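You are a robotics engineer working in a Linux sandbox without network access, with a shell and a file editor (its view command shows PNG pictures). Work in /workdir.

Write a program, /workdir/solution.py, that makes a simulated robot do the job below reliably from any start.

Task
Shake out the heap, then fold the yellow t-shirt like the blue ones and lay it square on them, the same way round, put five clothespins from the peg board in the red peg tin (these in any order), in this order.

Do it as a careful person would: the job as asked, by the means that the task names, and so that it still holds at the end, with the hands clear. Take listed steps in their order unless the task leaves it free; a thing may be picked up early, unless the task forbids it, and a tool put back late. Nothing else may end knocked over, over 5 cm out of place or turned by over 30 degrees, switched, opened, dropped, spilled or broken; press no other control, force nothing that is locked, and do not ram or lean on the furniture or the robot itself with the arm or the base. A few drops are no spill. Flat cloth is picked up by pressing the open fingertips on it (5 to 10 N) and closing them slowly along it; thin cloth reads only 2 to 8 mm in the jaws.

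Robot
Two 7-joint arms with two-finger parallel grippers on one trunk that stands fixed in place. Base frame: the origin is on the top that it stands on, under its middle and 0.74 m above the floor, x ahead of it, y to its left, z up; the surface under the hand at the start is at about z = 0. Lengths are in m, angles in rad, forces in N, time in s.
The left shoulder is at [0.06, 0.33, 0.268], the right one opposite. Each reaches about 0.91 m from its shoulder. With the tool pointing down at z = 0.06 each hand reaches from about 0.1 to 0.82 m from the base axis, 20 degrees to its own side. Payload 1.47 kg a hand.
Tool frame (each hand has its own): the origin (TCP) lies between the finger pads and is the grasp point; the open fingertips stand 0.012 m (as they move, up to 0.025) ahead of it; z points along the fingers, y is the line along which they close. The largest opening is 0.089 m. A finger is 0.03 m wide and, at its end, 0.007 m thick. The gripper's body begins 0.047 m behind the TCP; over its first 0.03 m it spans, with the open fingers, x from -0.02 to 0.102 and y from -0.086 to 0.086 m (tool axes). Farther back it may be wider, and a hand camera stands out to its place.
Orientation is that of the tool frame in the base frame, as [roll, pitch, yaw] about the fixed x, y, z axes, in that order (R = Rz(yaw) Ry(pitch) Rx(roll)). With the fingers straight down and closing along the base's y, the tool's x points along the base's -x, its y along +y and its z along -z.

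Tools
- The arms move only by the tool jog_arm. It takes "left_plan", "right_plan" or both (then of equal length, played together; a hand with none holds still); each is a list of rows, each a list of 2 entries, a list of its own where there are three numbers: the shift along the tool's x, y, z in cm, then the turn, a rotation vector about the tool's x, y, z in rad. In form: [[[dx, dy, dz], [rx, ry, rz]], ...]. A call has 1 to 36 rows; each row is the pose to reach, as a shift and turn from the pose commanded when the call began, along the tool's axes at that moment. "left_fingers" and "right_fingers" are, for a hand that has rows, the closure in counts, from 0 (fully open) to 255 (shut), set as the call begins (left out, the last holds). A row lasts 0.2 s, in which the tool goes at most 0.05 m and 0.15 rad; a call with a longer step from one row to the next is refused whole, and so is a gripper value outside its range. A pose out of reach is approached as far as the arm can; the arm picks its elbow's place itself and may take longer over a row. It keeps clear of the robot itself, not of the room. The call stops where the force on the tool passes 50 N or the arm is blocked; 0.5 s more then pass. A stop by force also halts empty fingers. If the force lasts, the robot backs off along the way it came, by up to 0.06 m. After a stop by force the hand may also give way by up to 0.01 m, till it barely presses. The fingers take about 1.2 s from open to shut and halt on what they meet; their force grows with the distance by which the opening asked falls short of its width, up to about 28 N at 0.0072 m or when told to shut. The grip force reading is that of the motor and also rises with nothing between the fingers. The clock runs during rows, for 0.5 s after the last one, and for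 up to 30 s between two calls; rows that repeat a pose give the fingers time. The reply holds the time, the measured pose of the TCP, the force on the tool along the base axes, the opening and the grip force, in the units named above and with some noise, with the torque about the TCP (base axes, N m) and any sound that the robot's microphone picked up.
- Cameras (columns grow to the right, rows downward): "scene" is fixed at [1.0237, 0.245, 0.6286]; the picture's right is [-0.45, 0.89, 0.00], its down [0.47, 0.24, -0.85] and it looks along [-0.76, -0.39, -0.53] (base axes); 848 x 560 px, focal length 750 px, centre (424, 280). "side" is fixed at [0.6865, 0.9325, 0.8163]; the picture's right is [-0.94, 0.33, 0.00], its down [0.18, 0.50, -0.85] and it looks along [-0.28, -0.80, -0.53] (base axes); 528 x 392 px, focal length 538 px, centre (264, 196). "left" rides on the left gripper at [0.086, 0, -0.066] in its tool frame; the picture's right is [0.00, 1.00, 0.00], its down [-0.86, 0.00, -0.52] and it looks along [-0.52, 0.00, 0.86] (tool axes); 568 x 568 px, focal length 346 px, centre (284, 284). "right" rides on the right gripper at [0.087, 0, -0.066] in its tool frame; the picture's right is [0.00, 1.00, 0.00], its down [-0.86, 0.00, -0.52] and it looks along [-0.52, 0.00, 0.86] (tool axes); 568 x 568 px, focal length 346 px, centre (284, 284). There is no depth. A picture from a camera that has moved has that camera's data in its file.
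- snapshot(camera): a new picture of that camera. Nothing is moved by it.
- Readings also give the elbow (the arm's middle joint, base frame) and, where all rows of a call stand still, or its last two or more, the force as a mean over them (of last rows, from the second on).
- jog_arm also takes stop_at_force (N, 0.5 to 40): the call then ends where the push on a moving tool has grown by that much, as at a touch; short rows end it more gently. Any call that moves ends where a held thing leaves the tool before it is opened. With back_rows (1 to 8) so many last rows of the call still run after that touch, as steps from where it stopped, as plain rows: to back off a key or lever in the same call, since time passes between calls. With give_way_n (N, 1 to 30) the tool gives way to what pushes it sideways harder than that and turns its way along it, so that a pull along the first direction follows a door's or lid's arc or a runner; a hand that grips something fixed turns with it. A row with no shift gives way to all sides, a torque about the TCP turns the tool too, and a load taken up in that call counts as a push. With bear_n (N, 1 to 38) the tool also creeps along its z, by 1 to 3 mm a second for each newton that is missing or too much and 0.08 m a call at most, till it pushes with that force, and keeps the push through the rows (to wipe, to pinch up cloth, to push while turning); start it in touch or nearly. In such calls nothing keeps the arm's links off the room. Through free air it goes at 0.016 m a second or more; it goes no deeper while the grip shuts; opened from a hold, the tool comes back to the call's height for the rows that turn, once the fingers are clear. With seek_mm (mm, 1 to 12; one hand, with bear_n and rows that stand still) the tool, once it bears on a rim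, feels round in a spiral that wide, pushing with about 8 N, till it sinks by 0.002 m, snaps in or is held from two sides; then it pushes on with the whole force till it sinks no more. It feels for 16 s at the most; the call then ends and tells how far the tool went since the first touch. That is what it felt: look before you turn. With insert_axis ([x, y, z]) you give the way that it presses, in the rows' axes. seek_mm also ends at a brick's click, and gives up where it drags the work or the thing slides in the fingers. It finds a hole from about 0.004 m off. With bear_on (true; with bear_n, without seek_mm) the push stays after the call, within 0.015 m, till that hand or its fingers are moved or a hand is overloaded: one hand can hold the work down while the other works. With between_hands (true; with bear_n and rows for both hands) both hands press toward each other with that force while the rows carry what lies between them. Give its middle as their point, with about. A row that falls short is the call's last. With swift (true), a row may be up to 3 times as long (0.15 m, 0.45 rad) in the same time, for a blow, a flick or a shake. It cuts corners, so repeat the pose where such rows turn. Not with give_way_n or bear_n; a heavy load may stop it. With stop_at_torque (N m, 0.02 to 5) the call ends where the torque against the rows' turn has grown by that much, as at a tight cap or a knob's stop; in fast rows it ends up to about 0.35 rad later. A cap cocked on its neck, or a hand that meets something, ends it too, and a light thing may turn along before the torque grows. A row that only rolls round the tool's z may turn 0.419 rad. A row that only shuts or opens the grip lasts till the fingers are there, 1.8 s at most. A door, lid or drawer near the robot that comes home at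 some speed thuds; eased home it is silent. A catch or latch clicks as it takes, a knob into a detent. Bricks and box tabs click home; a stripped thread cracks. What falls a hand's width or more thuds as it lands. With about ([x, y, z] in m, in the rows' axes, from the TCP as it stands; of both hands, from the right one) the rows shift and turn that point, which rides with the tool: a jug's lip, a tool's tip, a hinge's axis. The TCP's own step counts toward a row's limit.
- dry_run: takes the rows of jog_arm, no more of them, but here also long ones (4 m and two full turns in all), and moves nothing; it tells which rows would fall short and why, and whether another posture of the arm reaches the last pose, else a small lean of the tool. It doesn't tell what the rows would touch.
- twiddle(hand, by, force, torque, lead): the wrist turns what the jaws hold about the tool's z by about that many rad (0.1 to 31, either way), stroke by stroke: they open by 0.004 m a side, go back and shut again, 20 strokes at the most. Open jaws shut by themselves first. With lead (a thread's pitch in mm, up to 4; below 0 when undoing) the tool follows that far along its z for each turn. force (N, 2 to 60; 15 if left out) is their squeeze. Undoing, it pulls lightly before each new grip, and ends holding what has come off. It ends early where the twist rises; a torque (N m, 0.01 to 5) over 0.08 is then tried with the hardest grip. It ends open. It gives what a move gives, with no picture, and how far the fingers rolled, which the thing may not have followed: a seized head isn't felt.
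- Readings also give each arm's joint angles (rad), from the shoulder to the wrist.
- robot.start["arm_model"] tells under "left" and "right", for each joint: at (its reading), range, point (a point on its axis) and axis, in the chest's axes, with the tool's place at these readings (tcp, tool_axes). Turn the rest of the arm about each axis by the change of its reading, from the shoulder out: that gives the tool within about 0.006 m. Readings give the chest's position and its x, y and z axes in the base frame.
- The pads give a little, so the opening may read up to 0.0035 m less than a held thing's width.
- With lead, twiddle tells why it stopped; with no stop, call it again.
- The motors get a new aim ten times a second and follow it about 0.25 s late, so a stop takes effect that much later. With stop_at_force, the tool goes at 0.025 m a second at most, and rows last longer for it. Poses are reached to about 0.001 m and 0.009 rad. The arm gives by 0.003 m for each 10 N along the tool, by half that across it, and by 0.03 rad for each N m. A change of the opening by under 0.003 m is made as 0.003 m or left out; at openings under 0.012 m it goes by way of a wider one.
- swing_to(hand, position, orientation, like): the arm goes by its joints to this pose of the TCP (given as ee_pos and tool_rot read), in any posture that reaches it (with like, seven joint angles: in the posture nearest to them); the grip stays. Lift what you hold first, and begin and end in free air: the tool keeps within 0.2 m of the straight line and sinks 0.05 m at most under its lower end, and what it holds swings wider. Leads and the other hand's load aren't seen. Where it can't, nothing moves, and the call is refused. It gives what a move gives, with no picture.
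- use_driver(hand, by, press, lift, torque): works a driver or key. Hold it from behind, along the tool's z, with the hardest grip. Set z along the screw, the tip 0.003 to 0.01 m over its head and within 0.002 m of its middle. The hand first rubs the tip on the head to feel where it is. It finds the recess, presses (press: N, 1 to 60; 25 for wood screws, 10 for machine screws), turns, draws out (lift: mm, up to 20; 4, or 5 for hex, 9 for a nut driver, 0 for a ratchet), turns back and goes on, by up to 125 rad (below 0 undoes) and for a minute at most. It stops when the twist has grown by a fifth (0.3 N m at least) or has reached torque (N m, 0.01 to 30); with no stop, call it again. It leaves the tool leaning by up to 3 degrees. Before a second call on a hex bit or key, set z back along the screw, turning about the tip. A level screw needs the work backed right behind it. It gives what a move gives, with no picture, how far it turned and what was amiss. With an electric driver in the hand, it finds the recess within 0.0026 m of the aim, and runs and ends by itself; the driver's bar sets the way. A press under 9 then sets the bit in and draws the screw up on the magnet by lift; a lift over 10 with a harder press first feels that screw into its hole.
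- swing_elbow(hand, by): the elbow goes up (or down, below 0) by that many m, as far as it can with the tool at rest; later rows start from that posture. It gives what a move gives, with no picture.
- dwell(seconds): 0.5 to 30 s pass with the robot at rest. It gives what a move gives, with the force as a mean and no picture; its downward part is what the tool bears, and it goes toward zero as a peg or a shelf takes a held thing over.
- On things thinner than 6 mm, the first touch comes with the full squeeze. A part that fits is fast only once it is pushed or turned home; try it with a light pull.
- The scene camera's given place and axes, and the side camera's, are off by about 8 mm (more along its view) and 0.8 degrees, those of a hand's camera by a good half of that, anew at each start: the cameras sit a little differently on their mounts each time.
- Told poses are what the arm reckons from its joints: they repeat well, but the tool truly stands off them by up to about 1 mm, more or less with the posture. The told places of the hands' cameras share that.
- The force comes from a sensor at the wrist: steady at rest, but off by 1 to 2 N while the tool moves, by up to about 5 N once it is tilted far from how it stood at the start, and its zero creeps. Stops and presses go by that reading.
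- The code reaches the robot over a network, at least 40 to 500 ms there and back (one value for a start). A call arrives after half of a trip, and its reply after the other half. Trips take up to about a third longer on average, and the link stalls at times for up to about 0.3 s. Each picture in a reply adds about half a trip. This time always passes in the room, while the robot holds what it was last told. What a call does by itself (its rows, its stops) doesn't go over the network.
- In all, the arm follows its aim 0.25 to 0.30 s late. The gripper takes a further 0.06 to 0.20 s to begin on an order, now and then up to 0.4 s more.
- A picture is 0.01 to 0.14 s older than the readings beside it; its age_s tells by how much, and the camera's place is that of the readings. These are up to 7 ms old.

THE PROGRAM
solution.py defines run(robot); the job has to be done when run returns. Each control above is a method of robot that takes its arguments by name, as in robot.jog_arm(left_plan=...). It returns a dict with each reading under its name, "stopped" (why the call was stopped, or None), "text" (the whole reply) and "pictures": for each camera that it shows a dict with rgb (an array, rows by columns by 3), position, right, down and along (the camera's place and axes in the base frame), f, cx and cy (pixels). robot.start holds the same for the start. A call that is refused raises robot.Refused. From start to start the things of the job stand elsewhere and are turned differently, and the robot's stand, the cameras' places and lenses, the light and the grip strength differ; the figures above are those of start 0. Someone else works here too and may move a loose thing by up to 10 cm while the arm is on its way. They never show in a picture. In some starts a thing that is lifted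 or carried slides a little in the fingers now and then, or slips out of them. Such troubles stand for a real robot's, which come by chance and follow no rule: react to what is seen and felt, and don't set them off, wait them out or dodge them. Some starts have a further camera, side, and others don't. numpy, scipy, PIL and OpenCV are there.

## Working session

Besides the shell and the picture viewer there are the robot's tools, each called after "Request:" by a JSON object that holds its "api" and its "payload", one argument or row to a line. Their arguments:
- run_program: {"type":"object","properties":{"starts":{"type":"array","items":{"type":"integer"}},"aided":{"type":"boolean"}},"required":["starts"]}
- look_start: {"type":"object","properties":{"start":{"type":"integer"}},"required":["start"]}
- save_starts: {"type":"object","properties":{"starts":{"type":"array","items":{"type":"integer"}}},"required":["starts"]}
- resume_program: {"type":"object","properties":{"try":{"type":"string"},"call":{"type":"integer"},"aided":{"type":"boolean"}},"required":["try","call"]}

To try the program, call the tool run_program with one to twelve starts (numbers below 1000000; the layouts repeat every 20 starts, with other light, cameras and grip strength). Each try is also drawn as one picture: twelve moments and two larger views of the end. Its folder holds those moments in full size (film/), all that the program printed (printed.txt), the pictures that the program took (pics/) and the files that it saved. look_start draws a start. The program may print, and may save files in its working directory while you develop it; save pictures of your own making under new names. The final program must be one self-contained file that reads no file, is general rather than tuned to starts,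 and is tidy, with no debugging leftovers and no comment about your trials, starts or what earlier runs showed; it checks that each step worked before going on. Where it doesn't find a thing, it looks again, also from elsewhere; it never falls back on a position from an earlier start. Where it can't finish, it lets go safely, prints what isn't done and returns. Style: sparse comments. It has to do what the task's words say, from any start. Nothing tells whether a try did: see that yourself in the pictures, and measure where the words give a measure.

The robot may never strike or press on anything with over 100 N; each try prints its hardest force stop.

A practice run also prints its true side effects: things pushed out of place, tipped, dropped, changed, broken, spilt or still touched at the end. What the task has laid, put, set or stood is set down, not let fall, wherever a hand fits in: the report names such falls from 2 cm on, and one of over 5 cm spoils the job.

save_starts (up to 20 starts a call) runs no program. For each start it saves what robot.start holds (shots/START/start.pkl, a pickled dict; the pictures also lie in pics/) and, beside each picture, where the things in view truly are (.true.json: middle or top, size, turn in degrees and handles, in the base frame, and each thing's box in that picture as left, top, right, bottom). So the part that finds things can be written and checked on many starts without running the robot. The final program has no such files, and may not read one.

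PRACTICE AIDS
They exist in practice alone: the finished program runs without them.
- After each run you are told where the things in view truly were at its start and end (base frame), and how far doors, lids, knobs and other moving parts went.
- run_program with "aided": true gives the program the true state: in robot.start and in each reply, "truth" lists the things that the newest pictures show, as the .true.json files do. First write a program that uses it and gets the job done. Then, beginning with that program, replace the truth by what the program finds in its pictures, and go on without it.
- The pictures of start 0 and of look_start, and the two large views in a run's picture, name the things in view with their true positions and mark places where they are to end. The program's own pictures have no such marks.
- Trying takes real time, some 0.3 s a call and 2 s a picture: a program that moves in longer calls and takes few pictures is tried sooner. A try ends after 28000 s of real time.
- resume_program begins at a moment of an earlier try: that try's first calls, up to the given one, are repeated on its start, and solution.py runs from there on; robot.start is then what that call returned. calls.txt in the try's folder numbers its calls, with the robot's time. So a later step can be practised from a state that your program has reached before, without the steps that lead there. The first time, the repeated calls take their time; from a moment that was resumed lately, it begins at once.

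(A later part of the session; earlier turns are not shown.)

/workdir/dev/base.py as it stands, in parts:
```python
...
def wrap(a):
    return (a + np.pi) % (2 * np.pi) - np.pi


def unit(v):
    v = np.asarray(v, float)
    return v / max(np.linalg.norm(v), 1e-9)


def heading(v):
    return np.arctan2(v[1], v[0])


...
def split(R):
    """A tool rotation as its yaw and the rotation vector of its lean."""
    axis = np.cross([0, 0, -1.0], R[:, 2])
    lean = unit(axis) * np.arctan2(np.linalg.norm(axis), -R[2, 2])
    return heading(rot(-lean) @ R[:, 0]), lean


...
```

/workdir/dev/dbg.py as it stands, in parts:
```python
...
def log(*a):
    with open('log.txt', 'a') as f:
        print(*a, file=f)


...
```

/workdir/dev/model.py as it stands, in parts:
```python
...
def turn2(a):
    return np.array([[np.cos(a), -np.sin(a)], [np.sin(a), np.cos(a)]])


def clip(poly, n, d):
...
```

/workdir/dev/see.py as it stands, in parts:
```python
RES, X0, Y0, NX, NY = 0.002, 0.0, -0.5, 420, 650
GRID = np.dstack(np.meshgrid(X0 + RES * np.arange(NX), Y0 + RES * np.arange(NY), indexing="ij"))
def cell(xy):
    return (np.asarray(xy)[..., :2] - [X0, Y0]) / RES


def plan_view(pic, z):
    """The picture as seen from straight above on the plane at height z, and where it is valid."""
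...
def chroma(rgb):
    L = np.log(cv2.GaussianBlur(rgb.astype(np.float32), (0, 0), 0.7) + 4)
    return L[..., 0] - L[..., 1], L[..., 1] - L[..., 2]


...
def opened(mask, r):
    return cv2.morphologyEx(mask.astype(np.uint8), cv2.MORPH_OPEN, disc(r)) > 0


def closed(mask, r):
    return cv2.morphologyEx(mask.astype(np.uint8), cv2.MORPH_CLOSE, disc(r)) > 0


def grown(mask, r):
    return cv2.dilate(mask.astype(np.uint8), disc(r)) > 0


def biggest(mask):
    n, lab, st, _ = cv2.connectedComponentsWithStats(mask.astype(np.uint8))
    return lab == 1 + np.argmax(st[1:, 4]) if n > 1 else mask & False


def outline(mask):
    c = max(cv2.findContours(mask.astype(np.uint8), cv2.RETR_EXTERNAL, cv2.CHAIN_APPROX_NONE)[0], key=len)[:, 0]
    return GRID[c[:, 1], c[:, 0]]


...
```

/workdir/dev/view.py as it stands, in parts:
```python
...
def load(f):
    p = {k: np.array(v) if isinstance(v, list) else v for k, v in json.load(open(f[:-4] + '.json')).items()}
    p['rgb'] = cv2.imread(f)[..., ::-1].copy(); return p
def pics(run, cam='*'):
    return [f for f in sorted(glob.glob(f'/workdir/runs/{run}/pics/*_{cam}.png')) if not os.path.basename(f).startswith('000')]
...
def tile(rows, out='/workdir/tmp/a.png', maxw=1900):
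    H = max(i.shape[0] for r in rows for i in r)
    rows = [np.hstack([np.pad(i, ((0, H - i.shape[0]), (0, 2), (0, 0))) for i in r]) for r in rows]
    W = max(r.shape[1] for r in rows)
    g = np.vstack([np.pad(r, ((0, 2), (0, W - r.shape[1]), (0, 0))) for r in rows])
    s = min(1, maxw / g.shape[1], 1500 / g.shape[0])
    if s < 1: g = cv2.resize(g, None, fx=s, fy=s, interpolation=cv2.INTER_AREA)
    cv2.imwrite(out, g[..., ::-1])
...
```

Request:
{"api": "run_program", "payload": {
  "starts": [10,11,12,13,14,15,16,17,18,19,0],
  "aided": true
}}

```text
start 10: the program ran to its end; ended at 15 s after 15 calls; force stops 0; side effects: none; picture: runs/013_start10/film.png
truly, at the start (base frame, m): yellow t-shirt middle [0.553, 0.14, 0.035], its own corners (two of the hem, then the upper outer ends) [[0.597, 0.133, 0.001], [0.547, 0.113, 0.002], [0.437, 0.13, 0.001], [0.593, 0.198, 0.001]], the middle of its top edge [0.523, 0.14, 0.057], 18% lying open; clothespin middle [0.679, -0.135, 0.016], turned 163.0 degrees; peg tin top [0.363, -0.094, 0.004], turned 66.0 degrees; clothespin middle [0.634, -0.269, 0.016], turned 161.0 degrees; clothespin middle [0.647, -0.223, 0.016], turned -20.0 degrees; clothespin middle [0.669, -0.182, 0.016], turned 156.0 degrees; clothespin middle [0.611, -0.31, 0.016], turned -25.0 degrees; washing tub middle [0.346, -0.326, 0.035], turned 4.0 degrees; red peg tin middle [0.363, -0.094, 0.025], turned 66.0 degrees; folded blue t-shirt middle [0.54, 0.45, 0.031], turned 85.0 degrees; folded blue t-shirt middle [0.542, 0.463, 0.01], turned 82.0 degrees; peg board middle [0.649, -0.224, 0.004], turned 159.0 degrees
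truly, at the end (base frame, m): yellow t-shirt middle [0.553, 0.14, 0.035], its own corners (two of the hem, then the upper outer ends) [[0.597, 0.133, 0.001], [0.547, 0.113, 0.002], [0.437, 0.13, 0.001], [0.593, 0.198, 0.001]], the middle of its top edge [0.523, 0.14, 0.057], 18% lying open; clothespin middle [0.679, -0.135, 0.016], turned 163.0 degrees; peg tin top [0.363, -0.094, 0.004], turned 66.0 degrees; clothespin middle [0.634, -0.269, 0.016], turned 161.0 degrees; clothespin middle [0.647, -0.223, 0.016], turned -20.0 degrees; clothespin middle [0.669, -0.182, 0.016], turned 156.0 degrees; clothespin middle [0.611, -0.31, 0.016], turned -25.0 degrees; red peg tin middle [0.363, -0.094, 0.025], turned 66.0 degrees; washing tub middle [0.346, -0.326, 0.035], turned 4.0 degrees; folded blue t-shirt middle [0.54, 0.45, 0.031], turned 85.0 degrees; folded blue t-shirt middle [0.542, 0.463, 0.01], turned 82.0 degrees; peg board middle [0.649, -0.224, 0.004], turned 159.0 degrees

start 11: the program ran to its end; ended at 17 s after 15 calls; force stops 0; side effects: none; picture: runs/013_start11/film.png
truly, at the start (base frame, m): yellow t-shirt middle [0.531, 0.143, 0.032], its own corners (two of the hem, then the upper outer ends) [[0.535, 0.064, 0.001], [0.527, 0.136, 0.001], [0.629, 0.192, 0.001], [0.454, 0.088, 0.001]], the middle of its top edge [0.554, 0.227, 0.006], 20% lying open; clothespin middle [0.635, -0.252, 0.016], turned 2.0 degrees; peg tin top [0.321, -0.113, 0.004], turned 105.0 degrees; clothespin middle [0.636, -0.204, 0.016], turned -172.0 degrees; clothespin middle [0.617, -0.064, 0.016], turned -170.0 degrees; clothespin middle [0.628, -0.111, 0.016], turned -177.0 degrees; clothespin middle [0.627, -0.158, 0.016], turned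 7.0 degrees; washing tub middle [0.355, -0.315, 0.035], turned 0.0 degrees; red peg tin middle [0.321, -0.113, 0.025], turned 105.0 degrees; peg board middle [0.629, -0.158, 0.004], turned -174.0 degrees
truly, at the end (base frame, m): yellow t-shirt middle [0.531, 0.143, 0.032], its own corners (two of the hem, then the upper outer ends) [[0.535, 0.064, 0.001], [0.527, 0.136, 0.001], [0.629, 0.192, 0.001], [0.454, 0.088, 0.001]], the middle of its top edge [0.554, 0.227, 0.006], 20% lying open; clothespin middle [0.635, -0.252, 0.016], turned 2.0 degrees; peg tin top [0.321, -0.113, 0.004], turned 105.0 degrees; clothespin middle [0.636, -0.204, 0.016], turned -172.0 degrees; clothespin middle [0.617, -0.064, 0.016], turned -170.0 degrees; clothespin middle [0.628, -0.111, 0.016], turned -177.0 degrees; clothespin middle [0.627, -0.158, 0.016], turned 7.0 degrees; red peg tin middle [0.321, -0.113, 0.025], turned 105.0 degrees; washing tub middle [0.355, -0.315, 0.035], turned 0.0 degrees; folded blue t-shirt middle [0.506, 0.513, 0.031], turned 91.0 degrees; folded blue t-shirt middle [0.507, 0.522, 0.01], turned 88.0 degrees; peg board middle [0.629, -0.158, 0.004], turned -174.0 degrees

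start 12: the program ran to its end; ended at 15 s after 15 calls; force stops 0; side effects: none; picture: runs/013_start12/film.png
truly, at the start (base frame, m): yellow t-shirt middle [0.549, 0.137, 0.032], its own corners (two of the hem, then the upper outer ends) [[0.545, 0.216, 0.001], [0.553, 0.144, 0.001], [0.451, 0.087, 0.001], [0.626, 0.192, 0.001]], the middle of its top edge [0.526, 0.052, 0.006], 21% lying open; clothespin middle [0.646, -0.127, 0.016], turned 166.0 degrees; peg tin top [0.348, -0.125, 0.004], turned 94.0 degrees; clothespin middle [0.632, -0.172, 0.016], turned -8.0 degrees; clothespin middle [0.612, -0.312, 0.016], turned -6.0 degrees; clothespin middle [0.613, -0.264, 0.016], turned -13.0 degrees; clothespin middle [0.628, -0.219, 0.016], turned 171.0 degrees; washing tub middle [0.368, -0.312, 0.035], turned -1.0 degrees; red peg tin middle [0.348, -0.125, 0.025], turned 94.0 degrees; peg board middle [0.626, -0.219, 0.004], turned -10.0 degrees
truly, at the end (base frame, m): yellow t-shirt middle [0.549, 0.137, 0.032], its own corners (two of the hem, then the upper outer ends) [[0.545, 0.216, 0.001], [0.553, 0.144, 0.001], [0.451, 0.087, 0.001], [0.626, 0.192, 0.001]], the middle of its top edge [0.526, 0.052, 0.006], 21% lying open; clothespin middle [0.646, -0.127, 0.016], turned 166.0 degrees; peg tin top [0.348, -0.125, 0.004], turned 94.0 degrees; clothespin middle [0.632, -0.172, 0.016], turned -8.0 degrees; clothespin middle [0.612, -0.312, 0.016], turned -6.0 degrees; clothespin middle [0.613, -0.264, 0.016], turned -13.0 degrees; clothespin middle [0.628, -0.219, 0.016], turned 171.0 degrees; red peg tin middle [0.348, -0.125, 0.025], turned 94.0 degrees; washing tub middle [0.368, -0.312, 0.035], turned -1.0 degrees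; folded blue t-shirt middle [0.52, 0.505, 0.031], turned 91.0 degrees; folded blue t-shirt middle [0.521, 0.514, 0.01], turned 88.0 degrees; peg board middle [0.626, -0.219, 0.004], turned -10.0 degrees

start 13: the program ran to its end; ended at 17 s after 15 calls; force stops 0; side effects: none; picture: runs/013_start13/film.png
truly, at the start (base frame, m): yellow t-shirt middle [0.549, 0.137, 0.032], its own corners (two of the hem, then the upper outer ends) [[0.545, 0.216, 0.001], [0.553, 0.144, 0.001], [0.451, 0.087, 0.001], [0.626, 0.192, 0.001]], the middle of its top edge [0.526, 0.052, 0.006], 21% lying open; clothespin middle [0.66, -0.238, 0.016], turned 4.0 degrees; peg tin top [0.327, -0.104, 0.004], turned 78.0 degrees; clothespin middle [0.672, -0.284, 0.016], turned 11.0 degrees; clothespin middle [0.651, -0.097, 0.016], turned -177.0 degrees; clothespin middle [0.66, -0.191, 0.016], turned -172.0 degrees; clothespin middle [0.651, -0.144, 0.016], turned 9.0 degrees; washing tub middle [0.329, -0.314, 0.035], turned -1.0 degrees; red peg tin middle [0.327, -0.104, 0.025], turned 78.0 degrees; folded blue t-shirt middle [0.486, 0.487, 0.031], turned 81.0 degrees; peg board middle [0.658, -0.191, 0.004], turned 7.0 degrees; folded blue t-shirt middle [0.489, 0.5, 0.01], turned 78.0 degrees
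truly, at the end (base frame, m): yellow t-shirt middle [0.549, 0.137, 0.032], its own corners (two of the hem, then the upper outer ends) [[0.545, 0.216, 0.001], [0.553, 0.144, 0.001], [0.451, 0.087, 0.001], [0.626, 0.192, 0.001]], the middle of its top edge [0.526, 0.052, 0.006], 21% lying open; clothespin middle [0.66, -0.238, 0.016], turned 4.0 degrees; peg tin top [0.327, -0.104, 0.004], turned 78.0 degrees; clothespin middle [0.672, -0.284, 0.016], turned 11.0 degrees; clothespin middle [0.651, -0.097, 0.016], turned -177.0 degrees; clothespin middle [0.66, -0.191, 0.016], turned -172.0 degrees; clothespin middle [0.651, -0.144, 0.016], turned 9.0 degrees; red peg tin middle [0.327, -0.104, 0.025], turned 78.0 degrees; washing tub middle [0.329, -0.314, 0.035], turned -1.0 degrees; folded blue t-shirt middle [0.486, 0.487, 0.031], turned 81.0 degrees; folded blue t-shirt middle [0.489, 0.5, 0.01], turned 78.0 degrees; peg board middle [0.658, -0.191, 0.004], turned 7.0 degrees

start 14: the program ran to its end; ended at 16 s after 15 calls; force stops 0; side effects: none; picture: runs/013_start14/film.png
truly, at the start (base frame, m): yellow t-shirt middle [0.531, 0.143, 0.032], its own corners (two of the hem, then the upper outer ends) [[0.535, 0.064, 0.001], [0.527, 0.136, 0.001], [0.629, 0.192, 0.001], [0.454, 0.088, 0.001]], the middle of its top edge [0.554, 0.227, 0.006], 20% lying open; clothespin middle [0.625, -0.306, 0.016], turned -17.0 degrees; peg tin top [0.378, -0.106, 0.004], turned 114.0 degrees; clothespin middle [0.666, -0.171, 0.016], turned 162.0 degrees; clothespin middle [0.649, -0.215, 0.016], turned -12.0 degrees; clothespin middle [0.62, -0.353, 0.016], turned -10.0 degrees; clothespin middle [0.642, -0.261, 0.016], turned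 167.0 degrees; washing tub middle [0.382, -0.317, 0.035], turned -2.0 degrees; red peg tin middle [0.378, -0.106, 0.025], turned 114.0 degrees; peg board middle [0.64, -0.261, 0.004], turned -14.0 degrees
truly, at the end (base frame, m): yellow t-shirt middle [0.531, 0.143, 0.032], its own corners (two of the hem, then the upper outer ends) [[0.535, 0.064, 0.001], [0.527, 0.136, 0.001], [0.629, 0.192, 0.001], [0.454, 0.088, 0.001]], the middle of its top edge [0.554, 0.227, 0.006], 20% lying open; clothespin middle [0.625, -0.306, 0.016], turned -17.0 degrees; peg tin top [0.378, -0.106, 0.004], turned 114.0 degrees; clothespin middle [0.666, -0.171, 0.016], turned 162.0 degrees; clothespin middle [0.649, -0.215, 0.016], turned -12.0 degrees; clothespin middle [0.62, -0.353, 0.016], turned -10.0 degrees; clothespin middle [0.642, -0.261, 0.016], turned 167.0 degrees; red peg tin middle [0.378, -0.106, 0.025], turned 114.0 degrees; washing tub middle [0.382, -0.317, 0.035], turned -2.0 degrees; folded blue t-shirt middle [0.574, 0.49, 0.031], turned 116.0 degrees; folded blue t-shirt middle [0.572, 0.5, 0.01], turned 113.0 degrees; peg board middle [0.64, -0.261, 0.004], turned -14.0 degrees

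start 15: the program ran to its end; ended at 16 s after 15 calls; force stops 0; side effects: none; picture: runs/013_start15/film.png
truly, at the start (base frame, m): yellow t-shirt middle [0.553, 0.14, 0.035], its own corners (two of the hem, then the upper outer ends) [[0.597, 0.133, 0.001], [0.547, 0.113, 0.002], [0.437, 0.13, 0.001], [0.593, 0.198, 0.001]], the middle of its top edge [0.523, 0.14, 0.057], 18% lying open; clothespin middle [0.601, -0.187, 0.016], turned -179.0 degrees; peg tin top [0.332, -0.13, 0.004], turned 85.0 degrees; clothespin middle [0.59, -0.375, 0.016], turned -7.0 degrees; clothespin middle [0.597, -0.281, 0.016], turned -2.0 degrees; clothespin middle [0.605, -0.234, 0.016], turned 174.0 degrees; clothespin middle [0.599, -0.328, 0.016], turned 179.0 degrees; washing tub middle [0.346, -0.319, 0.035], turned -4.0 degrees; red peg tin middle [0.332, -0.13, 0.025], turned 85.0 degrees; peg board middle [0.599, -0.281, 0.004], turned 177.0 degrees
truly, at the end (base frame, m): yellow t-shirt middle [0.553, 0.14, 0.035], its own corners (two of the hem, then the upper outer ends) [[0.597, 0.133, 0.001], [0.547, 0.113, 0.002], [0.437, 0.13, 0.001], [0.593, 0.198, 0.001]], the middle of its top edge [0.523, 0.14, 0.057], 18% lying open; clothespin middle [0.601, -0.187, 0.016], turned -179.0 degrees; peg tin top [0.332, -0.13, 0.004], turned 85.0 degrees; clothespin middle [0.59, -0.375, 0.016], turned -7.0 degrees; clothespin middle [0.597, -0.281, 0.016], turned -2.0 degrees; clothespin middle [0.605, -0.234, 0.016], turned 174.0 degrees; clothespin middle [0.599, -0.328, 0.016], turned 179.0 degrees; red peg tin middle [0.332, -0.13, 0.025], turned 85.0 degrees; washing tub middle [0.346, -0.319, 0.035], turned -4.0 degrees; folded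 blue t-shirt middle [0.5, 0.558, 0.031], turned 114.0 degrees; folded blue t-shirt middle [0.497, 0.566, 0.01], turned 111.0 degrees; peg board middle [0.599, -0.281, 0.004], turned 177.0 degrees

start 16: the program ran to its end; ended at 22 s after 15 calls; force stops 0; side effects: none; picture: runs/013_start16/film.png
truly, at the start (base frame, m): yellow t-shirt middle [0.553, 0.14, 0.035], its own corners (two of the hem, then the upper outer ends) [[0.597, 0.133, 0.001], [0.547, 0.113, 0.002], [0.437, 0.13, 0.001], [0.593, 0.198, 0.001]], the middle of its top edge [0.523, 0.14, 0.057], 18% lying open; clothespin middle [0.618, -0.062, 0.016], turned -169.0 degrees; peg tin top [0.373, -0.117, 0.004], turned 109.0 degrees; clothespin middle [0.624, -0.109, 0.016], turned 17.0 degrees; clothespin middle [0.646, -0.201, 0.016], turned 12.0 degrees; clothespin middle [0.665, -0.245, 0.016], turned 19.0 degrees; clothespin middle [0.64, -0.154, 0.016], turned -164.0 degrees; washing tub middle [0.384, -0.315, 0.035], turned 0.0 degrees; red peg tin middle [0.373, -0.117, 0.025], turned 109.0 degrees; peg board middle [0.638, -0.154, 0.004], turned 15.0 degrees
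truly, at the end (base frame, m): yellow t-shirt middle [0.553, 0.14, 0.035], its own corners (two of the hem, then the upper outer ends) [[0.597, 0.133, 0.001], [0.547, 0.113, 0.002], [0.437, 0.13, 0.001], [0.593, 0.198, 0.001]], the middle of its top edge [0.523, 0.14, 0.057], 18% lying open; clothespin middle [0.618, -0.062, 0.016], turned -169.0 degrees; peg tin top [0.373, -0.117, 0.004], turned 109.0 degrees; clothespin middle [0.624, -0.109, 0.016], turned 17.0 degrees; clothespin middle [0.646, -0.201, 0.016], turned 12.0 degrees; clothespin middle [0.665, -0.245, 0.016], turned 19.0 degrees; clothespin middle [0.64, -0.154, 0.016], turned -164.0 degrees; red peg tin middle [0.373, -0.117, 0.025], turned 109.0 degrees; washing tub middle [0.384, -0.315, 0.035], turned 0.0 degrees; folded blue t-shirt middle [0.537, 0.499, 0.031], turned 72.0 degrees; folded blue t-shirt middle [0.542, 0.506, 0.01], turned 70.0 degrees; peg board middle [0.638, -0.154, 0.004], turned 15.0 degrees

start 17: the program ran to its end; ended at 18 s after 15 calls; force stops 0; side effects: none; picture: runs/013_start17/film.png
truly, at the start (base frame, m): yellow t-shirt middle [0.531, 0.143, 0.032], its own corners (two of the hem, then the upper outer ends) [[0.535, 0.064, 0.001], [0.527, 0.136, 0.001], [0.629, 0.192, 0.001], [0.454, 0.088, 0.001]], the middle of its top edge [0.554, 0.228, 0.006], 20% lying open; clothespin middle [0.637, -0.313, 0.016], turned 167.0 degrees; peg tin top [0.381, -0.132, 0.004], turned 69.0 degrees; clothespin middle [0.619, -0.357, 0.016], turned -19.0 degrees; clothespin middle [0.663, -0.223, 0.016], turned 162.0 degrees; clothespin middle [0.645, -0.267, 0.016], turned -14.0 degrees; clothespin middle [0.668, -0.176, 0.016], turned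 169.0 degrees; washing tub middle [0.349, -0.328, 0.035], turned 0.0 degrees; red peg tin middle [0.381, -0.132, 0.025], turned 69.0 degrees; peg board middle [0.647, -0.267, 0.004], turned 165.0 degrees
truly, at the end (base frame, m): yellow t-shirt middle [0.531, 0.143, 0.032], its own corners (two of the hem, then the upper outer ends) [[0.535, 0.064, 0.001], [0.527, 0.136, 0.001], [0.629, 0.192, 0.001], [0.454, 0.088, 0.001]], the middle of its top edge [0.554, 0.228, 0.006], 20% lying open; clothespin middle [0.637, -0.313, 0.016], turned 167.0 degrees; peg tin top [0.381, -0.132, 0.004], turned 69.0 degrees; clothespin middle [0.619, -0.357, 0.016], turned -19.0 degrees; clothespin middle [0.663, -0.223, 0.016], turned 162.0 degrees; clothespin middle [0.645, -0.267, 0.016], turned -14.0 degrees; clothespin middle [0.668, -0.176, 0.016], turned 169.0 degrees; red peg tin middle [0.381, -0.132, 0.025], turned 69.0 degrees; washing tub middle [0.349, -0.328, 0.035], turned 0.0 degrees; folded blue t-shirt middle [0.493, 0.473, 0.031], turned 118.0 degrees; folded blue t-shirt middle [0.491, 0.485, 0.01], turned 116.0 degrees; peg board middle [0.647, -0.267, 0.004], turned 165.0 degrees

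start 18: the program ran to its end; ended at 20 s after 15 calls; force stops 0; side effects: none; picture: runs/013_start18/film.png
truly, at the start (base frame, m): yellow t-shirt middle [0.553, 0.14, 0.035], its own corners (two of the hem, then the upper outer ends) [[0.597, 0.133, 0.001], [0.547, 0.113, 0.002], [0.437, 0.13, 0.001], [0.593, 0.198, 0.001]], the middle of its top edge [0.523, 0.14, 0.057], 18% lying open; clothespin middle [0.614, -0.288, 0.016], turned 168.0 degrees; peg tin top [0.376, -0.098, 0.004], turned 97.0 degrees; clothespin middle [0.595, -0.38, 0.016], turned -9.0 degrees; clothespin middle [0.621, -0.241, 0.016], turned -11.0 degrees; clothespin middle [0.637, -0.196, 0.016], turned 163.0 degrees; clothespin middle [0.598, -0.332, 0.016], turned -16.0 degrees; washing tub middle [0.363, -0.323, 0.035], turned 2.0 degrees; red peg tin middle [0.376, -0.098, 0.025], turned 97.0 degrees; peg board middle [0.612, -0.287, 0.004], turned -13.0 degrees
truly, at the end (base frame, m): yellow t-shirt middle [0.553, 0.14, 0.035], its own corners (two of the hem, then the upper outer ends) [[0.597, 0.133, 0.001], [0.547, 0.113, 0.002], [0.437, 0.13, 0.001], [0.593, 0.198, 0.001]], the middle of its top edge [0.523, 0.14, 0.057], 18% lying open; clothespin middle [0.614, -0.288, 0.016], turned 168.0 degrees; peg tin top [0.376, -0.098, 0.004], turned 97.0 degrees; clothespin middle [0.595, -0.38, 0.016], turned -9.0 degrees; clothespin middle [0.621, -0.241, 0.016], turned -11.0 degrees; clothespin middle [0.637, -0.196, 0.016], turned 163.0 degrees; clothespin middle [0.598, -0.332, 0.016], turned -16.0 degrees; red peg tin middle [0.376, -0.098, 0.025], turned 97.0 degrees; washing tub middle [0.363, -0.323, 0.035], turned 2.0 degrees; folded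 blue t-shirt middle [0.491, 0.555, 0.031], turned 90.0 degrees; folded blue t-shirt middle [0.492, 0.564, 0.01], turned 87.0 degrees; peg board middle [0.612, -0.287, 0.004], turned -13.0 degrees

start 19: the program ran to its end; ended at 15 s after 15 calls; force stops 0; side effects: none; picture: runs/013_start19/film.png
truly, at the start (base frame, m): yellow t-shirt middle [0.531, 0.143, 0.032], its own corners (two of the hem, then the upper outer ends) [[0.535, 0.064, 0.001], [0.527, 0.136, 0.001], [0.629, 0.192, 0.001], [0.454, 0.088, 0.001]], the middle of its top edge [0.554, 0.227, 0.006], 20% lying open; clothespin middle [0.652, -0.236, 0.016], turned 5.0 degrees; peg tin top [0.334, -0.109, 0.004], turned 117.0 degrees; clothespin middle [0.656, -0.33, 0.016], turned 0.0 degrees; clothespin middle [0.644, -0.142, 0.016], turned -172.0 degrees; clothespin middle [0.655, -0.188, 0.016], turned -179.0 degrees; clothespin middle [0.659, -0.282, 0.016], turned -174.0 degrees; washing tub middle [0.356, -0.317, 0.035], turned -2.0 degrees; red peg tin middle [0.334, -0.109, 0.025], turned 117.0 degrees; peg board middle [0.654, -0.236, 0.004], turned -176.0 degrees
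truly, at the end (base frame, m): yellow t-shirt middle [0.531, 0.143, 0.032], its own corners (two of the hem, then the upper outer ends) [[0.535, 0.064, 0.001], [0.527, 0.136, 0.001], [0.629, 0.192, 0.001], [0.454, 0.088, 0.001]], the middle of its top edge [0.554, 0.227, 0.006], 20% lying open; clothespin middle [0.652, -0.236, 0.016], turned 5.0 degrees; peg tin top [0.334, -0.109, 0.004], turned 117.0 degrees; clothespin middle [0.656, -0.33, 0.016], turned 0.0 degrees; clothespin middle [0.644, -0.142, 0.016], turned -172.0 degrees; clothespin middle [0.655, -0.188, 0.016], turned -179.0 degrees; clothespin middle [0.659, -0.282, 0.016], turned -174.0 degrees; red peg tin middle [0.334, -0.109, 0.025], turned 117.0 degrees; washing tub middle [0.356, -0.317, 0.035], turned -2.0 degrees; folded blue t-shirt middle [0.58, 0.518, 0.031], turned 71.0 degrees; peg board middle [0.654, -0.236, 0.004], turned -176.0 degrees

start 0: the program ran to its end; ended at 21 s after 15 calls; force stops 0; side effects: none; picture: runs/013_start0/film.png
truly, at the start (base frame, m): yellow t-shirt middle [0.427, 0.139, 0.035], its own corners (two of the hem, then the upper outer ends) [[0.383, 0.147, 0.001], [0.433, 0.167, 0.002], [0.543, 0.149, 0.001], [0.387, 0.082, 0.001]], the middle of its top edge [0.457, 0.14, 0.057], 18% lying open; clothespin middle [0.554, -0.382, 0.016], turned 0.0 degrees; peg tin top [0.247, -0.099, 0.004], turned 90.0 degrees; clothespin middle [0.556, -0.335, 0.016], turned -174.0 degrees; clothespin middle [0.541, -0.195, 0.016], turned -172.0 degrees; clothespin middle [0.549, -0.288, 0.016], turned 5.0 degrees; clothespin middle [0.551, -0.241, 0.016], turned -179.0 degrees; washing tub middle [0.304, -0.313, 0.035], turned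 -1.0 degrees; peg board middle [0.551, -0.288, 0.004], turned -176.0 degrees; red peg tin middle [0.247, -0.099, 0.025], turned 90.0 degrees
truly, at the end (base frame, m): yellow t-shirt middle [0.427, 0.139, 0.035], its own corners (two of the hem, then the upper outer ends) [[0.383, 0.147, 0.001], [0.433, 0.167, 0.002], [0.543, 0.149, 0.001], [0.387, 0.082, 0.001]], the middle of its top edge [0.457, 0.14, 0.057], 18% lying open; clothespin middle [0.554, -0.382, 0.016], turned 0.0 degrees; peg tin top [0.247, -0.099, 0.004], turned 90.0 degrees; clothespin middle [0.556, -0.335, 0.016], turned -174.0 degrees; clothespin middle [0.541, -0.195, 0.016], turned -172.0 degrees; clothespin middle [0.549, -0.288, 0.016], turned 5.0 degrees; clothespin middle [0.551, -0.241, 0.016], turned -179.0 degrees; red peg tin middle [0.247, -0.099, 0.025], turned 90.0 degrees; washing tub middle [0.304, -0.313, 0.035], turned -1.0 degrees; folded blue t-shirt middle [0.474, 0.533, 0.031], turned 95.0 degrees; folded blue t-shirt middle [0.472, 0.538, 0.01], turned 92.0 degrees; peg board middle [0.551, -0.288, 0.004], turned -176.0 degrees
```

```bash
cd /workdir/dev && cat > layouts.py <<'E'
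LAY={0:((0.474,0.533,95),(0.247,-0.099,90),(0.551,-0.288,4)),1:((0.536,0.544,111),(0.337,-0.141,96),(0.647,-0.259,5)),2:((0.534,0.5,116),(0.361,-0.105,80),(0.618,-0.163,-17)),3:((0.528,0.544,75),(0.321,-0.098,81),(0.664,-0.202,-6)),4:((0.509,0.449,90),(0.326,-0.129,84),(0.641,-0.215,-8)),5:((0.491,0.522,122),(0.381,-0.093,68),(0.634,-0.209,3)),6:((0.571,0.527,116),(0.349,-0.115,77),(0.64,-0.261,12)),7:((0.591,0.445,88),(0.381,-0.126,79),(0.631,-0.237,-24)),8:((0.549,0.522,117),(0.33,-0.115,73),(0.65,-0.25,-6)),9:((0.504,0.451,112),(0.374,-0.113,89),(0.645,-0.276,13)),10:((0.54,0.45,85),(0.363,-0.094,66),(0.649,-0.224,-21)),11:((0.506,0.513,91),(0.321,-0.113,105),(0.629,-0.158,6)),12:((0.52,0.505,91),(0.348,-0.125,94),(0.626,-0.219,-10)),13:((0.486,0.487,81),(0.327,-0.104,78),(0.658,-0.191,7)),14:((0.574,0.49,116),(0.378,-0.106,114),(0.64,-0.261,-14)),15:((0.5,0.558,114),(0.332,-0.13,85),(0.599,-0.281,-3)),16:((0.537,0.499,72),(0.373,-0.117,109),(0.638,-0.154,15)),17:((0.493,0.473,118),(0.381,-0.132,69),(0.647,-0.267,-15)),18:((0.491,0.555,90),(0.376,-0.098,97),(0.612,-0.287,-13)),19:((0.58,0.518,71),(0.334,-0.109,117),(0.654,-0.236,4))}
def survey(s): return ('012_start%d' if s in range(1,10) or s==20 else '013_start%d')%s
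E
cat > t.py <<'E'
exec(open('/workdir/dev/view.py').read()); exec(open('/workdir/dev/layouts.py').read())
rows=[[cv2.resize(load(f)['rgb'],(300,300),interpolation=cv2.INTER_AREA) for f in pics(survey(s))] for s in (0,9,16)]
tile(rows)
E
python3 t.py; grep -h "REFUSED\|STOP\|meet\|short" ../runs/01[23]_*/log.txt | cut -c1-200 | sort | uniq -c; head -3 ../runs/012_start1/log.txt | cut -c1-200;  for s in ../runs/01[23]_*; do python3 -c "
import sys,re
t=open('$s/log.txt').read().split('\n')
print('$s'[-7:], [l.split('q=')[1][:52] for l in t if ' l p=' in l][2], end=' | ')"; done | cut -c1-900; grep -c . ../runs/012_start1/log.txt; ls ../runs/01[23]_*/pics/000_side.png | wc -l
```

```text
[1] jog_arm real=4 t=3.4 swift=True left_plan=10 right_plan=10
      l p=[0.4003, 0.1598, 0.4] o=0.0888 F=[-0.2, 0.2, 0.0] q=[0.258, -0.309, 0.162, 1.857, 0.052, 1.587, 0.41] ez=0.5631
      r p=[0.4, -0.2507, 0.3512] o=0.0888 F=[0.2, -0.2, -0.1] q=[0.075, -0.44, 0.119, 2.108, 0.051, 1.468, -0.12] ez=0.5549
_start1 [0.602, -0.761, 0.047, 2.138, -0.3, 1.318, 0.653] ez | _start2 [0.567, -0.75, 0.061, 2.129, -0.269, 1.321, 0.63] ez | start20 [0.597, -0.752, 0.047, 2.131, -0.29, 1.321, 0.656] e | _start3 [0.6, -0.756, 0.047, 2.135, -0.295, 1.321, 0.648] ez | _start4 [0.602, -0.763, 0.045, 2.142, -0.298, 1.314, 0.651]  | _start5 [0.606, -0.759, 0.042, 2.136, -0.295, 1.323, 0.646]  | _start6 [0.607, -0.749, 0.038, 2.129, -0.293, 1.326, 0.642]  | _start7 [0.571, -0.754, 0.059, 2.129, -0.278, 1.321, 0.632]  | _start8 [0.604, -0.756, 0.042, 2.135, -0.293, 1.319, 0.649]  | _start9 [0.604, -0.756, 0.045, 2.131, -0.295, 1.326, 0.653]  | _start0 [0.6, -0.756, 0.047, 2.135, -0.297, 1.321, 0.651] ez | start10 [0.602, -0.756, 0.044, 2.135, -0.293, 1.321, 0.649]  | start11 [0.6, -0.754, 0.047, 2.133, -0.295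, 1.323, 0.649] ez | start12 [0.6, -0.756, 0.044, 2.135, -0.293, 1.323, 0.651] ez | start13 [0.597, -0
34
21
```

View /workdir/tmp/a.png

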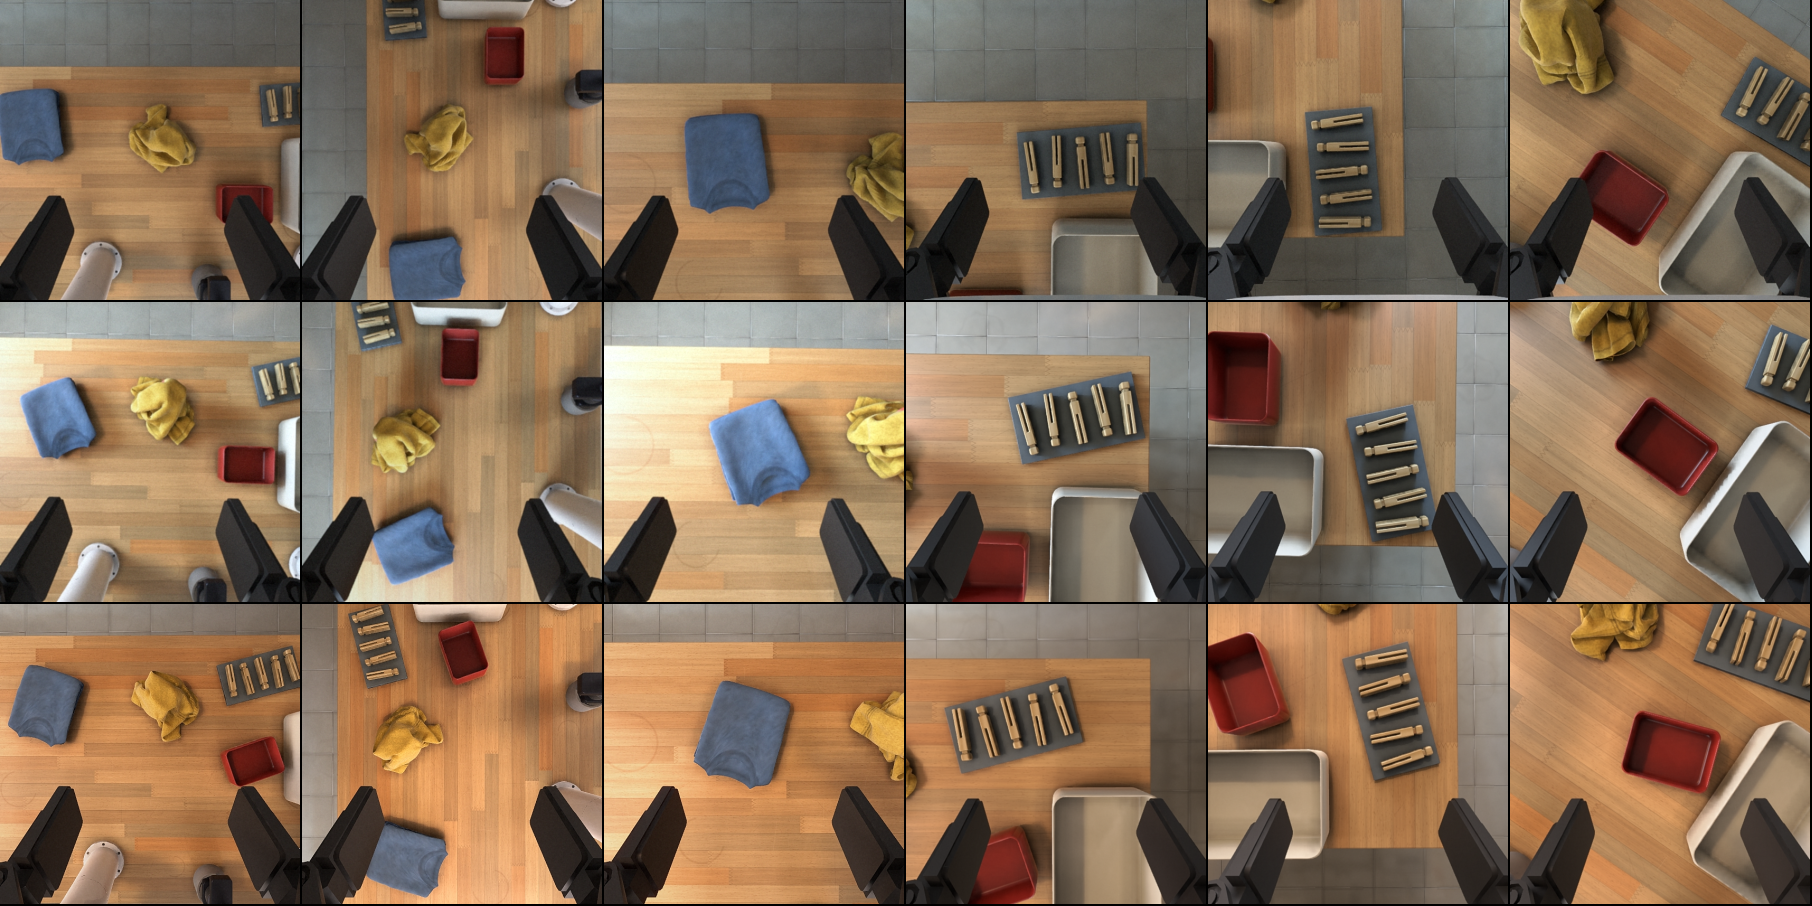

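```bash
cd /workdir/dev && cat > find.py <<'E'


def camera_offset(a, b):
    """How far the first of two views from one place, turned about the vertical, puts things off."""
    views = []
    for pic in (a, b):
        rgb, ok = plan_view(pic, 0.0)
        g = np.log(rgb.astype(np.float32).sum(2) + 30)
        g = np.clip(cv2.GaussianBlur(g, (0, 0), 0.8) - cv2.GaussianBlur(g, (0, 0), 4), -0.06, 0.06)
        near = np.linalg.norm(GRID - pic["position"][:2], axis=2) < 0.45 * pic["position"][2]
        views.append(g * (ok & near))
    i, j = np.rint(cell(a["position"])).astype(int)
    A, B = (np.pad(v, 160)[i:i + 320, j:j + 320] for v in views)
    score = cv2.matchTemplate(B, A[20:-20, 20:-20], cv2.TM_CCOEFF_NORMED)
    fine = cv2.resize(score, None, fx=5, fy=5, interpolation=cv2.INTER_CUBIC)
    shift = ((np.array(np.unravel_index(np.argmax(fine), fine.shape)) + 0.5) / 5 - 20.5) * RES
    turn = turn2(heading(b["right"]) - heading(a["right"]))
    return np.linalg.solve(turn - np.eye(2), shift), score.max()


class Box:
    """A rectangle on the table: centre, axis along its length, width, length."""

    def __init__(self, centre, axis, width, length):
        self.c, self.v, self.w, self.l = np.asarray(centre, float), unit(axis), width, length
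        self.u = np.array([self.v[1], -self.v[0]])

    @staticmethod
    def round(mask, like=None):
        c, (l, w), a = cv2.minAreaRect(outline(mask).astype(np.float32))
        v = turn2(np.radians(a))[:, 0]
        if (w > l) if like is None else abs(v @ like) < 0.707:
            v, w, l = np.array([-v[1], v[0]]), l, w
        return Box(c, v if like is None or v @ like > 0 else -v, w + RES, l + RES)

    def xy(self, u, v):
        return self.c + u * self.u + v * self.v

    def uv(self, p):
        return (np.asarray(p)[..., :2] - self.c) @ np.array([self.u, self.v]).T

    def gap(self, p):
        d = np.abs(self.uv(p)) - [self.w / 2, self.l / 2]
        return np.linalg.norm(np.maximum(d, 0), axis=-1) + np.minimum(d.max(-1), 0)


def whole(mask, ok):
    return mask.any() and not (grown(mask, 2) & ~ok).any()


def find_pile(pic):
    """The top blue shirt, with its axis toward the collar."""
    rgb, ok = plan_view(pic, 0.036)
    rg, gb = chroma(rgb)
    tint = rg + gb
    wood = np.median(tint[ok & (tint > 0.2)])
    core = biggest(opened(ok & (tint < wood - 1.0), 12))
    if core.sum() * RES ** 2 < 0.015:
        return None
    mask = ndi.binary_fill_holes(biggest(opened(ok & grown(core, 12) & (tint < 0.5 * (wood + np.median(tint[core]))), 2)))
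    box = Box.round(mask)
    if not (whole(mask, ok) and 0.14 < box.w < 0.25 and 0.17 < box.l < 0.3):
        return None
    u, v = box.uv(GRID[mask]).T
    notch = [np.max(s * v[abs(u) < 0.4 * box.w]) - np.max(s * v[abs(u) < 0.006]) for s in (1, -1)]
    box = Box(box.c, box.v * (1 if notch[0] > notch[1] else -1), box.w, box.l)
    box.notch = notch
    return box


def find_tin(pic):
    rgb, ok = plan_view(pic, 0.05)
    rg, gb = chroma(rgb)
    wood = np.median(rg[ok & (rg > 0.15) & (rg < 0.7)])
    mask = ndi.binary_fill_holes(biggest(closed(opened(ok & (rg > wood + 0.35), 1), 2)))
    if mask.sum() * RES ** 2 < 0.01:
        return None
    box = Box.round(mask)
    return box if whole(mask, ok) and 0.085 < box.w < 0.14 and 0.125 < box.l < 0.185 else None
E
cat > t.py <<'E'
for f in ('view','see','model','find','layouts'): exec(open(f'/workdir/dev/{f}.py').read())
np.set_printoptions(precision=1,suppress=True)
def fix(p,ref,e):
    q=dict(p); q['position']=p['position']-np.r_[turn2(heading(p['right'])-heading(ref['right']))@e,0]; return q
for s in range(20):
    P=[load(f) for f in pics(survey(s))]
    el,sl=camera_offset(P[0],P[1]); er,sr=camera_offset(P[3],P[4])
    pile=find_pile(fix(P[2],P[0],el)); tin=find_tin(fix(P[5],P[3],er)); L=LAY[s]
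    o=f'{s} el={el*1000} {sl:.2f} er={er*1000} {sr:.2f}'
    if pile: o+=f' pile {1000*(pile.c-L[0][:2])} {np.degrees(wrap(heading(-pile.v)-np.radians(L[0][2]-90))):.1f} {pile.w:.3f} {pile.l:.3f} n={np.array(pile.notch)*1000}'
    if tin: o+=f' tin {1000*(tin.c-L[1][:2])} {np.degrees(wrap(2*(heading(tin.v)-np.radians(L[1][2])))/2):.1f} {tin.w:.3f} {tin.l:.3f}'
    print(o)
E
python3 t.py
```

```text
0 el=[-1.8  2.6] 0.87 er=[ 8.8 -1.2] 0.91 pile [ 2.1 -0.5] -0.2 0.187 0.224 n=[ 0.2 10.3] tin [ 1. -1.] 0.0 0.114 0.150
1 el=[-0.2  3. ] 0.89 er=[-4.6  3.8] 0.89 pile [ 3.4 -3.7] 3.4 0.171 0.220 n=[1.3 9.4] tin [ 0.7 -0.8] 0.6 0.112 0.152
2 el=[-4.   3.2] 0.86 er=[3.8 3.4] 0.90 pile [ 3.4 -4. ] 1.6 0.171 0.212 n=[0.6 8.9] tin [0.8 0.4] -0.3 0.112 0.151
3 el=[-1.4 -1.8] 0.90 er=[8.  2.4] 0.89 pile [-13.8  -9.3] 2.5 0.156 0.191 n=[9.1 0.4] tin [-2.7 -0.7] 0.4 0.115 0.155
4 el=[-2.6  2.2] 0.85 er=[ 3.  -1.4] 0.94 tin [-1.3 -0.6] 0.8 0.117 0.159
5 el=[ 8. -8.] 0.86 er=[-6.  -1.2] 0.88 pile [1.5 2.7] 0.4 0.185 0.221 n=[0.  9.4] tin [-0.9 -1. ] 1.0 0.112 0.152
6 el=[-3.6  1.2] 0.90 er=[ 1. -3.] 0.96 pile [ 1.9 -1.6] -1.1 0.182 0.215 n=[0.5 8.4] tin [-0.6  0.6] -0.7 0.113 0.154
7 el=[5.6 0. ] 0.92 er=[-2.8  1.2] 0.96 pile [-0.1 -7.5] 0.0 0.171 0.221 n=[10.5  0.2] tin [ 0.4 -2.1] -0.3 0.111 0.151
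8 el=[-3.6  5.2] 0.90 er=[-2.8  0.8] 0.94 pile [ 3.1 -2.6] 1.9 0.176 0.218 n=[ 0.4 10.8] tin [1.6 0.2] 0.3 0.110 0.149
9 el=[-8.   6.8] 0.85 er=[0.4 0.4] 0.95 tin [0.2 0.3] -0.5 0.112 0.152
10 el=[ 3.  -5.4] 0.90 er=[3.4 5.8] 0.87 pile [ 2. -2.] -2.1 0.188 0.223 n=[8.9 0.2] tin [ 0.7 -1.7] 0.3 0.108 0.145
11 el=[-3.6  0. ] 0.88 er=[ 7.2 -0.8] 0.89 tin [-0.6 -1.1] -0.1 0.111 0.150
12 el=[-3.2  8.4] 0.85 er=[ 4.8 -3.6] 0.85 tin [-0.  -1.2] 0.2 0.112 0.152
13 el=[ 6.2 -1.8] 0.87 er=[0.8 6.4] 0.86 pile [1.1 0.3] -0.5 0.184 0.218 n=[9.2 0. ] tin [ 1.8 -2. ] 0.0 0.108 0.146
14 el=[-3.6  6.8] 0.89 er=[ 5.6 -0.8] 0.89 pile [ 5.8 -0.1] 1.4 0.179 0.223 n=[0.2 8.7] tin [0.2 1. ] -0.4 0.111 0.149
15 el=[-1.   2.2] 0.90 er=[ 1.2 -0.4] 0.93 pile [ 1.8 -1.1] -0.0 0.182 0.218 n=[0.  9.3] tin [-1.3 -1.7] 0.6 0.110 0.149
16 el=[ 7.2 -4.8] 0.84 er=[-2.4 -4. ] 0.93 tin [ 1.2 -1.5] -0.1 0.113 0.153
17 el=[-0.4 -5.2] 0.89 er=[-7.6  6. ] 0.90 pile [1.4 2.6] -0.4 0.185 0.217 n=[0.4 9.9] tin [-0.5 -0.7] -0.0 0.111 0.151
18 el=[-3.   0.2] 0.87 er=[-5.8 -0.6] 0.86 pile [2. 0.] 0.0 0.180 0.220 n=[10.  0.] tin [-0.   0.2] 0.1 0.110 0.149
19 el=[-1.6  4.8] 0.88 er=[2.  3.2] 0.89 pile [ 3.6 -1.2] 0.6 0.184 0.221 n=[10.1  0. ] tin [ 2.2 -2.4] -0.4 0.110 0.150
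```

```bash
cd /workdir/dev && cat > t.py <<'E'
for f in ('view','see','model','find','layouts'): exec(open(f'/workdir/dev/{f}.py').read())
np.set_printoptions(precision=2,suppress=True)
for s in range(20):
    P=[load(f) for f in pics(survey(s))]; L=LAY[s]
    rgb,ok=plan_view(P[0],0.01); rg,gb=chroma(rgb)
    def at(xy,r): 
        m=(np.linalg.norm(GRID-xy,axis=2)<r)&ok; return np.array([np.median(rg[m]),np.median(gb[m]),np.median(rgb[m].mean(1))/100])
    w=ok&(GRID[...,0]>0.22)&(GRID[...,0]<0.32)&(GRID[...,1]>0.05)&(GRID[...,1]<0.7); t=cv2.blur(rg+gb,(3,3))
    print(s,'wood',at([0.27,0.25],0.08),np.percentile(t[w],[0.5,50,99.5]),'pile',at(L[0][:2],0.06),'floor',at([0.8,0.2],0.04),'tin',at(L[1][:2],0.03)[:1])
E
python3 t.py
```

```text
0 wood [0.26 0.37 1.34] [-0.02  0.64  0.7 ] pile [-0.21 -0.25  0.93] floor [-0.01  0.03  1.04] tin [0.11]
1 wood [0.3  0.42 1.31] [0.23 0.7  0.78] pile [-0.13 -0.16  0.94] floor [0.09 0.1  0.88] tin [1.2]
2 wood [0.29 0.36 1.48] [0.03 0.62 0.71] pile [-0.17 -0.25  1.13] floor [0.07 0.06 1.33] tin [1.09]
3 wood [0.26 0.38 1.41] [0.11 0.6  0.71] pile [-0.17 -0.2   1.22] floor [0.07 0.08 1.16] tin [1.11]
4 wood [0.31 0.41 1.6 ] [0.39 0.7  0.8 ] pile [-0.11 -0.15  1.13] floor [0.15 0.15 1.07] tin [1.17]
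5 wood [0.21 0.35 1.23] [-0.03  0.53  0.64] pile [-0.26 -0.27  0.93] floor [0.03 0.08 0.92] tin [1.03]
6 wood [0.24 0.37 1.38] [0.02 0.58 0.67] pile [-0.22 -0.26  1.03] floor [0.01 0.05 1.14] tin [1.04]
7 wood [0.23 0.33 1.4 ] [-0.02  0.53  0.63] pile [-0.22 -0.27  1.07] floor [0.03 0.07 1.16] tin [1.02]
8 wood [0.26 0.36 1.26] [-0.01  0.6   0.68] pile [-0.19 -0.27  0.97] floor [0.04 0.04 1.  ] tin [1.07]
9 wood [0.19 0.3  1.58] [0.02 0.45 0.55] pile [-0.26 -0.27  1.38] floor [-0.04  0.01  1.68] tin [1.15]
10 wood [0.21 0.28 1.41] [-0.08  0.45  0.55] pile [-0.28 -0.34  1.11] floor [0.02 0.03 1.19] tin [1.02]
11 wood [0.27 0.41 1.69] [0.28 0.66 0.76] pile [-0.14 -0.16  1.25] floor [0.08 0.1  1.28] tin [1.21]
12 wood [0.3  0.38 1.44] [0.21 0.64 0.76] pile [-0.13 -0.21  1.35] floor [0.11 0.09 0.94] tin [1.17]
13 wood [0.27 0.41 1.72] [-0.    0.64  0.76] pile [-0.22 -0.27  1.09] floor [-0.02  0.04  1.62] tin [1.1]
14 wood [0.22 0.38 1.66] [0.08 0.57 0.67] pile [-0.26 -0.21  1.36] floor [-0.    0.1   1.47] tin [1.04]
15 wood [0.23 0.29 1.18] [-0.12  0.49  0.56] pile [-0.25 -0.34  0.93] floor [-0.01 -0.02  1.04] tin [0.95]
16 wood [0.33 0.43 1.42] [0.15 0.73 0.85] pile [-0.09 -0.15  1.03] floor [0.1  0.1  1.25] tin [1.23]
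17 wood [0.26 0.34 1.44] [0.02 0.58 0.68] pile [-0.16 -0.23  0.96] floor [0.06 0.04 1.01] tin [1.13]
18 wood [0.26 0.34 1.48] [-0.02  0.56  0.7 ] pile [-0.23 -0.29  1.11] floor [0.03 0.04 1.28] tin [0.97]
19 wood [0.26 0.36 1.43] [0.11 0.61 0.69] pile [-0.18 -0.24  0.97] floor [0.04 0.03 1.04] tin [1.09]
```

```bash
cd /workdir/dev && cat > t.py <<'E'
for f in ('view','see','model','find','layouts'): exec(open(f'/workdir/dev/{f}.py').read())
np.set_printoptions(precision=3,suppress=True)
def dense(P,step=0.015):
    return np.vstack([a+(b-a)*np.arange(0,1,step/np.linalg.norm(b-a))[:,None] for a,b in zip(P,np.roll(P,-1,0))])
E=dense(SHAPE)
for s in range(20):
    L=LAY[s]; d=lambda a:[np.cos(np.radians(a)),np.sin(np.radians(a))]
    B=[Box(np.array(L[0][:2])+[0,0.004],d(L[0][2]-90),0.197,0.225),Box(L[1][:2],d(L[1][2]),0.11,0.15),Box(L[2][:2],d(L[2][2]+90),0.13,0.24)]
    edge=0.62 if s==0 else 0.73
    o=f'{s}'
    for cls in (0,180):
        best=(-1,)
        for yaw in range(-45,46,5):
            v=np.array(d(yaw+cls)); u=np.array([v[1],-v[0]])
            for x in np.arange(0.34,0.52,0.01):
                for y in np.arange(0.08,0.32,0.01):
                    P=np.array([x,y])+E[:,:1]*u+(E[:,1:]-0.215)*v
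                    c=min(min(b.gap(P).min() for b in B),edge+0.02-P[:,0].max(),np.linalg.norm(P-[0.06,0.33],axis=1).min()-0.11,np.linalg.norm(P,axis=1).min()-0.11)
                    best=max(best,(round(c-abs(yaw)*0.0002,3),yaw,round(x,2),round(y,2)))
        o+=f'   {best[0]:.3f} yaw={best[1]} ({best[2]},{best[3]})'
    print(o)
E
python3 t.py
```

```text
0   0.029 yaw=-15 (0.39,0.18)   0.012 yaw=5 (0.39,0.25)
1   0.066 yaw=-10 (0.46,0.17)   0.044 yaw=-10 (0.41,0.2)
2   0.015 yaw=-15 (0.46,0.18)   0.027 yaw=-20 (0.39,0.18)
3   0.047 yaw=-15 (0.47,0.16)   0.025 yaw=-10 (0.4,0.23)
4   0.024 yaw=-20 (0.47,0.13)   0.014 yaw=-10 (0.37,0.18)
5   0.030 yaw=0 (0.5,0.19)   0.025 yaw=-10 (0.39,0.2)
6   0.046 yaw=-10 (0.48,0.16)   0.045 yaw=-20 (0.4,0.2)
7   0.015 yaw=-15 (0.5,0.11)   0.037 yaw=-20 (0.39,0.17)
8   0.050 yaw=-10 (0.48,0.16)   0.035 yaw=-15 (0.4,0.21)
9   0.018 yaw=-10 (0.5,0.13)   0.014 yaw=-10 (0.36,0.15)
10   0.019 yaw=-20 (0.51,0.13)   0.019 yaw=-10 (0.38,0.19)
11   0.029 yaw=-20 (0.44,0.19)   0.020 yaw=0 (0.4,0.23)
12   0.038 yaw=-20 (0.48,0.17)   0.025 yaw=-15 (0.38,0.17)
13   0.026 yaw=-15 (0.45,0.14)   0.008 yaw=-15 (0.35,0.15)
14   0.031 yaw=-20 (0.49,0.16)   0.032 yaw=-20 (0.4,0.19)
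15   0.069 yaw=-5 (0.46,0.17)   0.033 yaw=0 (0.42,0.23)
16   0.011 yaw=30 (0.37,0.18)   0.032 yaw=-5 (0.4,0.2)
17   0.033 yaw=-5 (0.5,0.14)   0.031 yaw=-10 (0.38,0.15)
18   0.047 yaw=-10 (0.48,0.19)   0.025 yaw=-10 (0.39,0.2)
19   0.049 yaw=-25 (0.48,0.16)   0.039 yaw=-10 (0.41,0.22)
```

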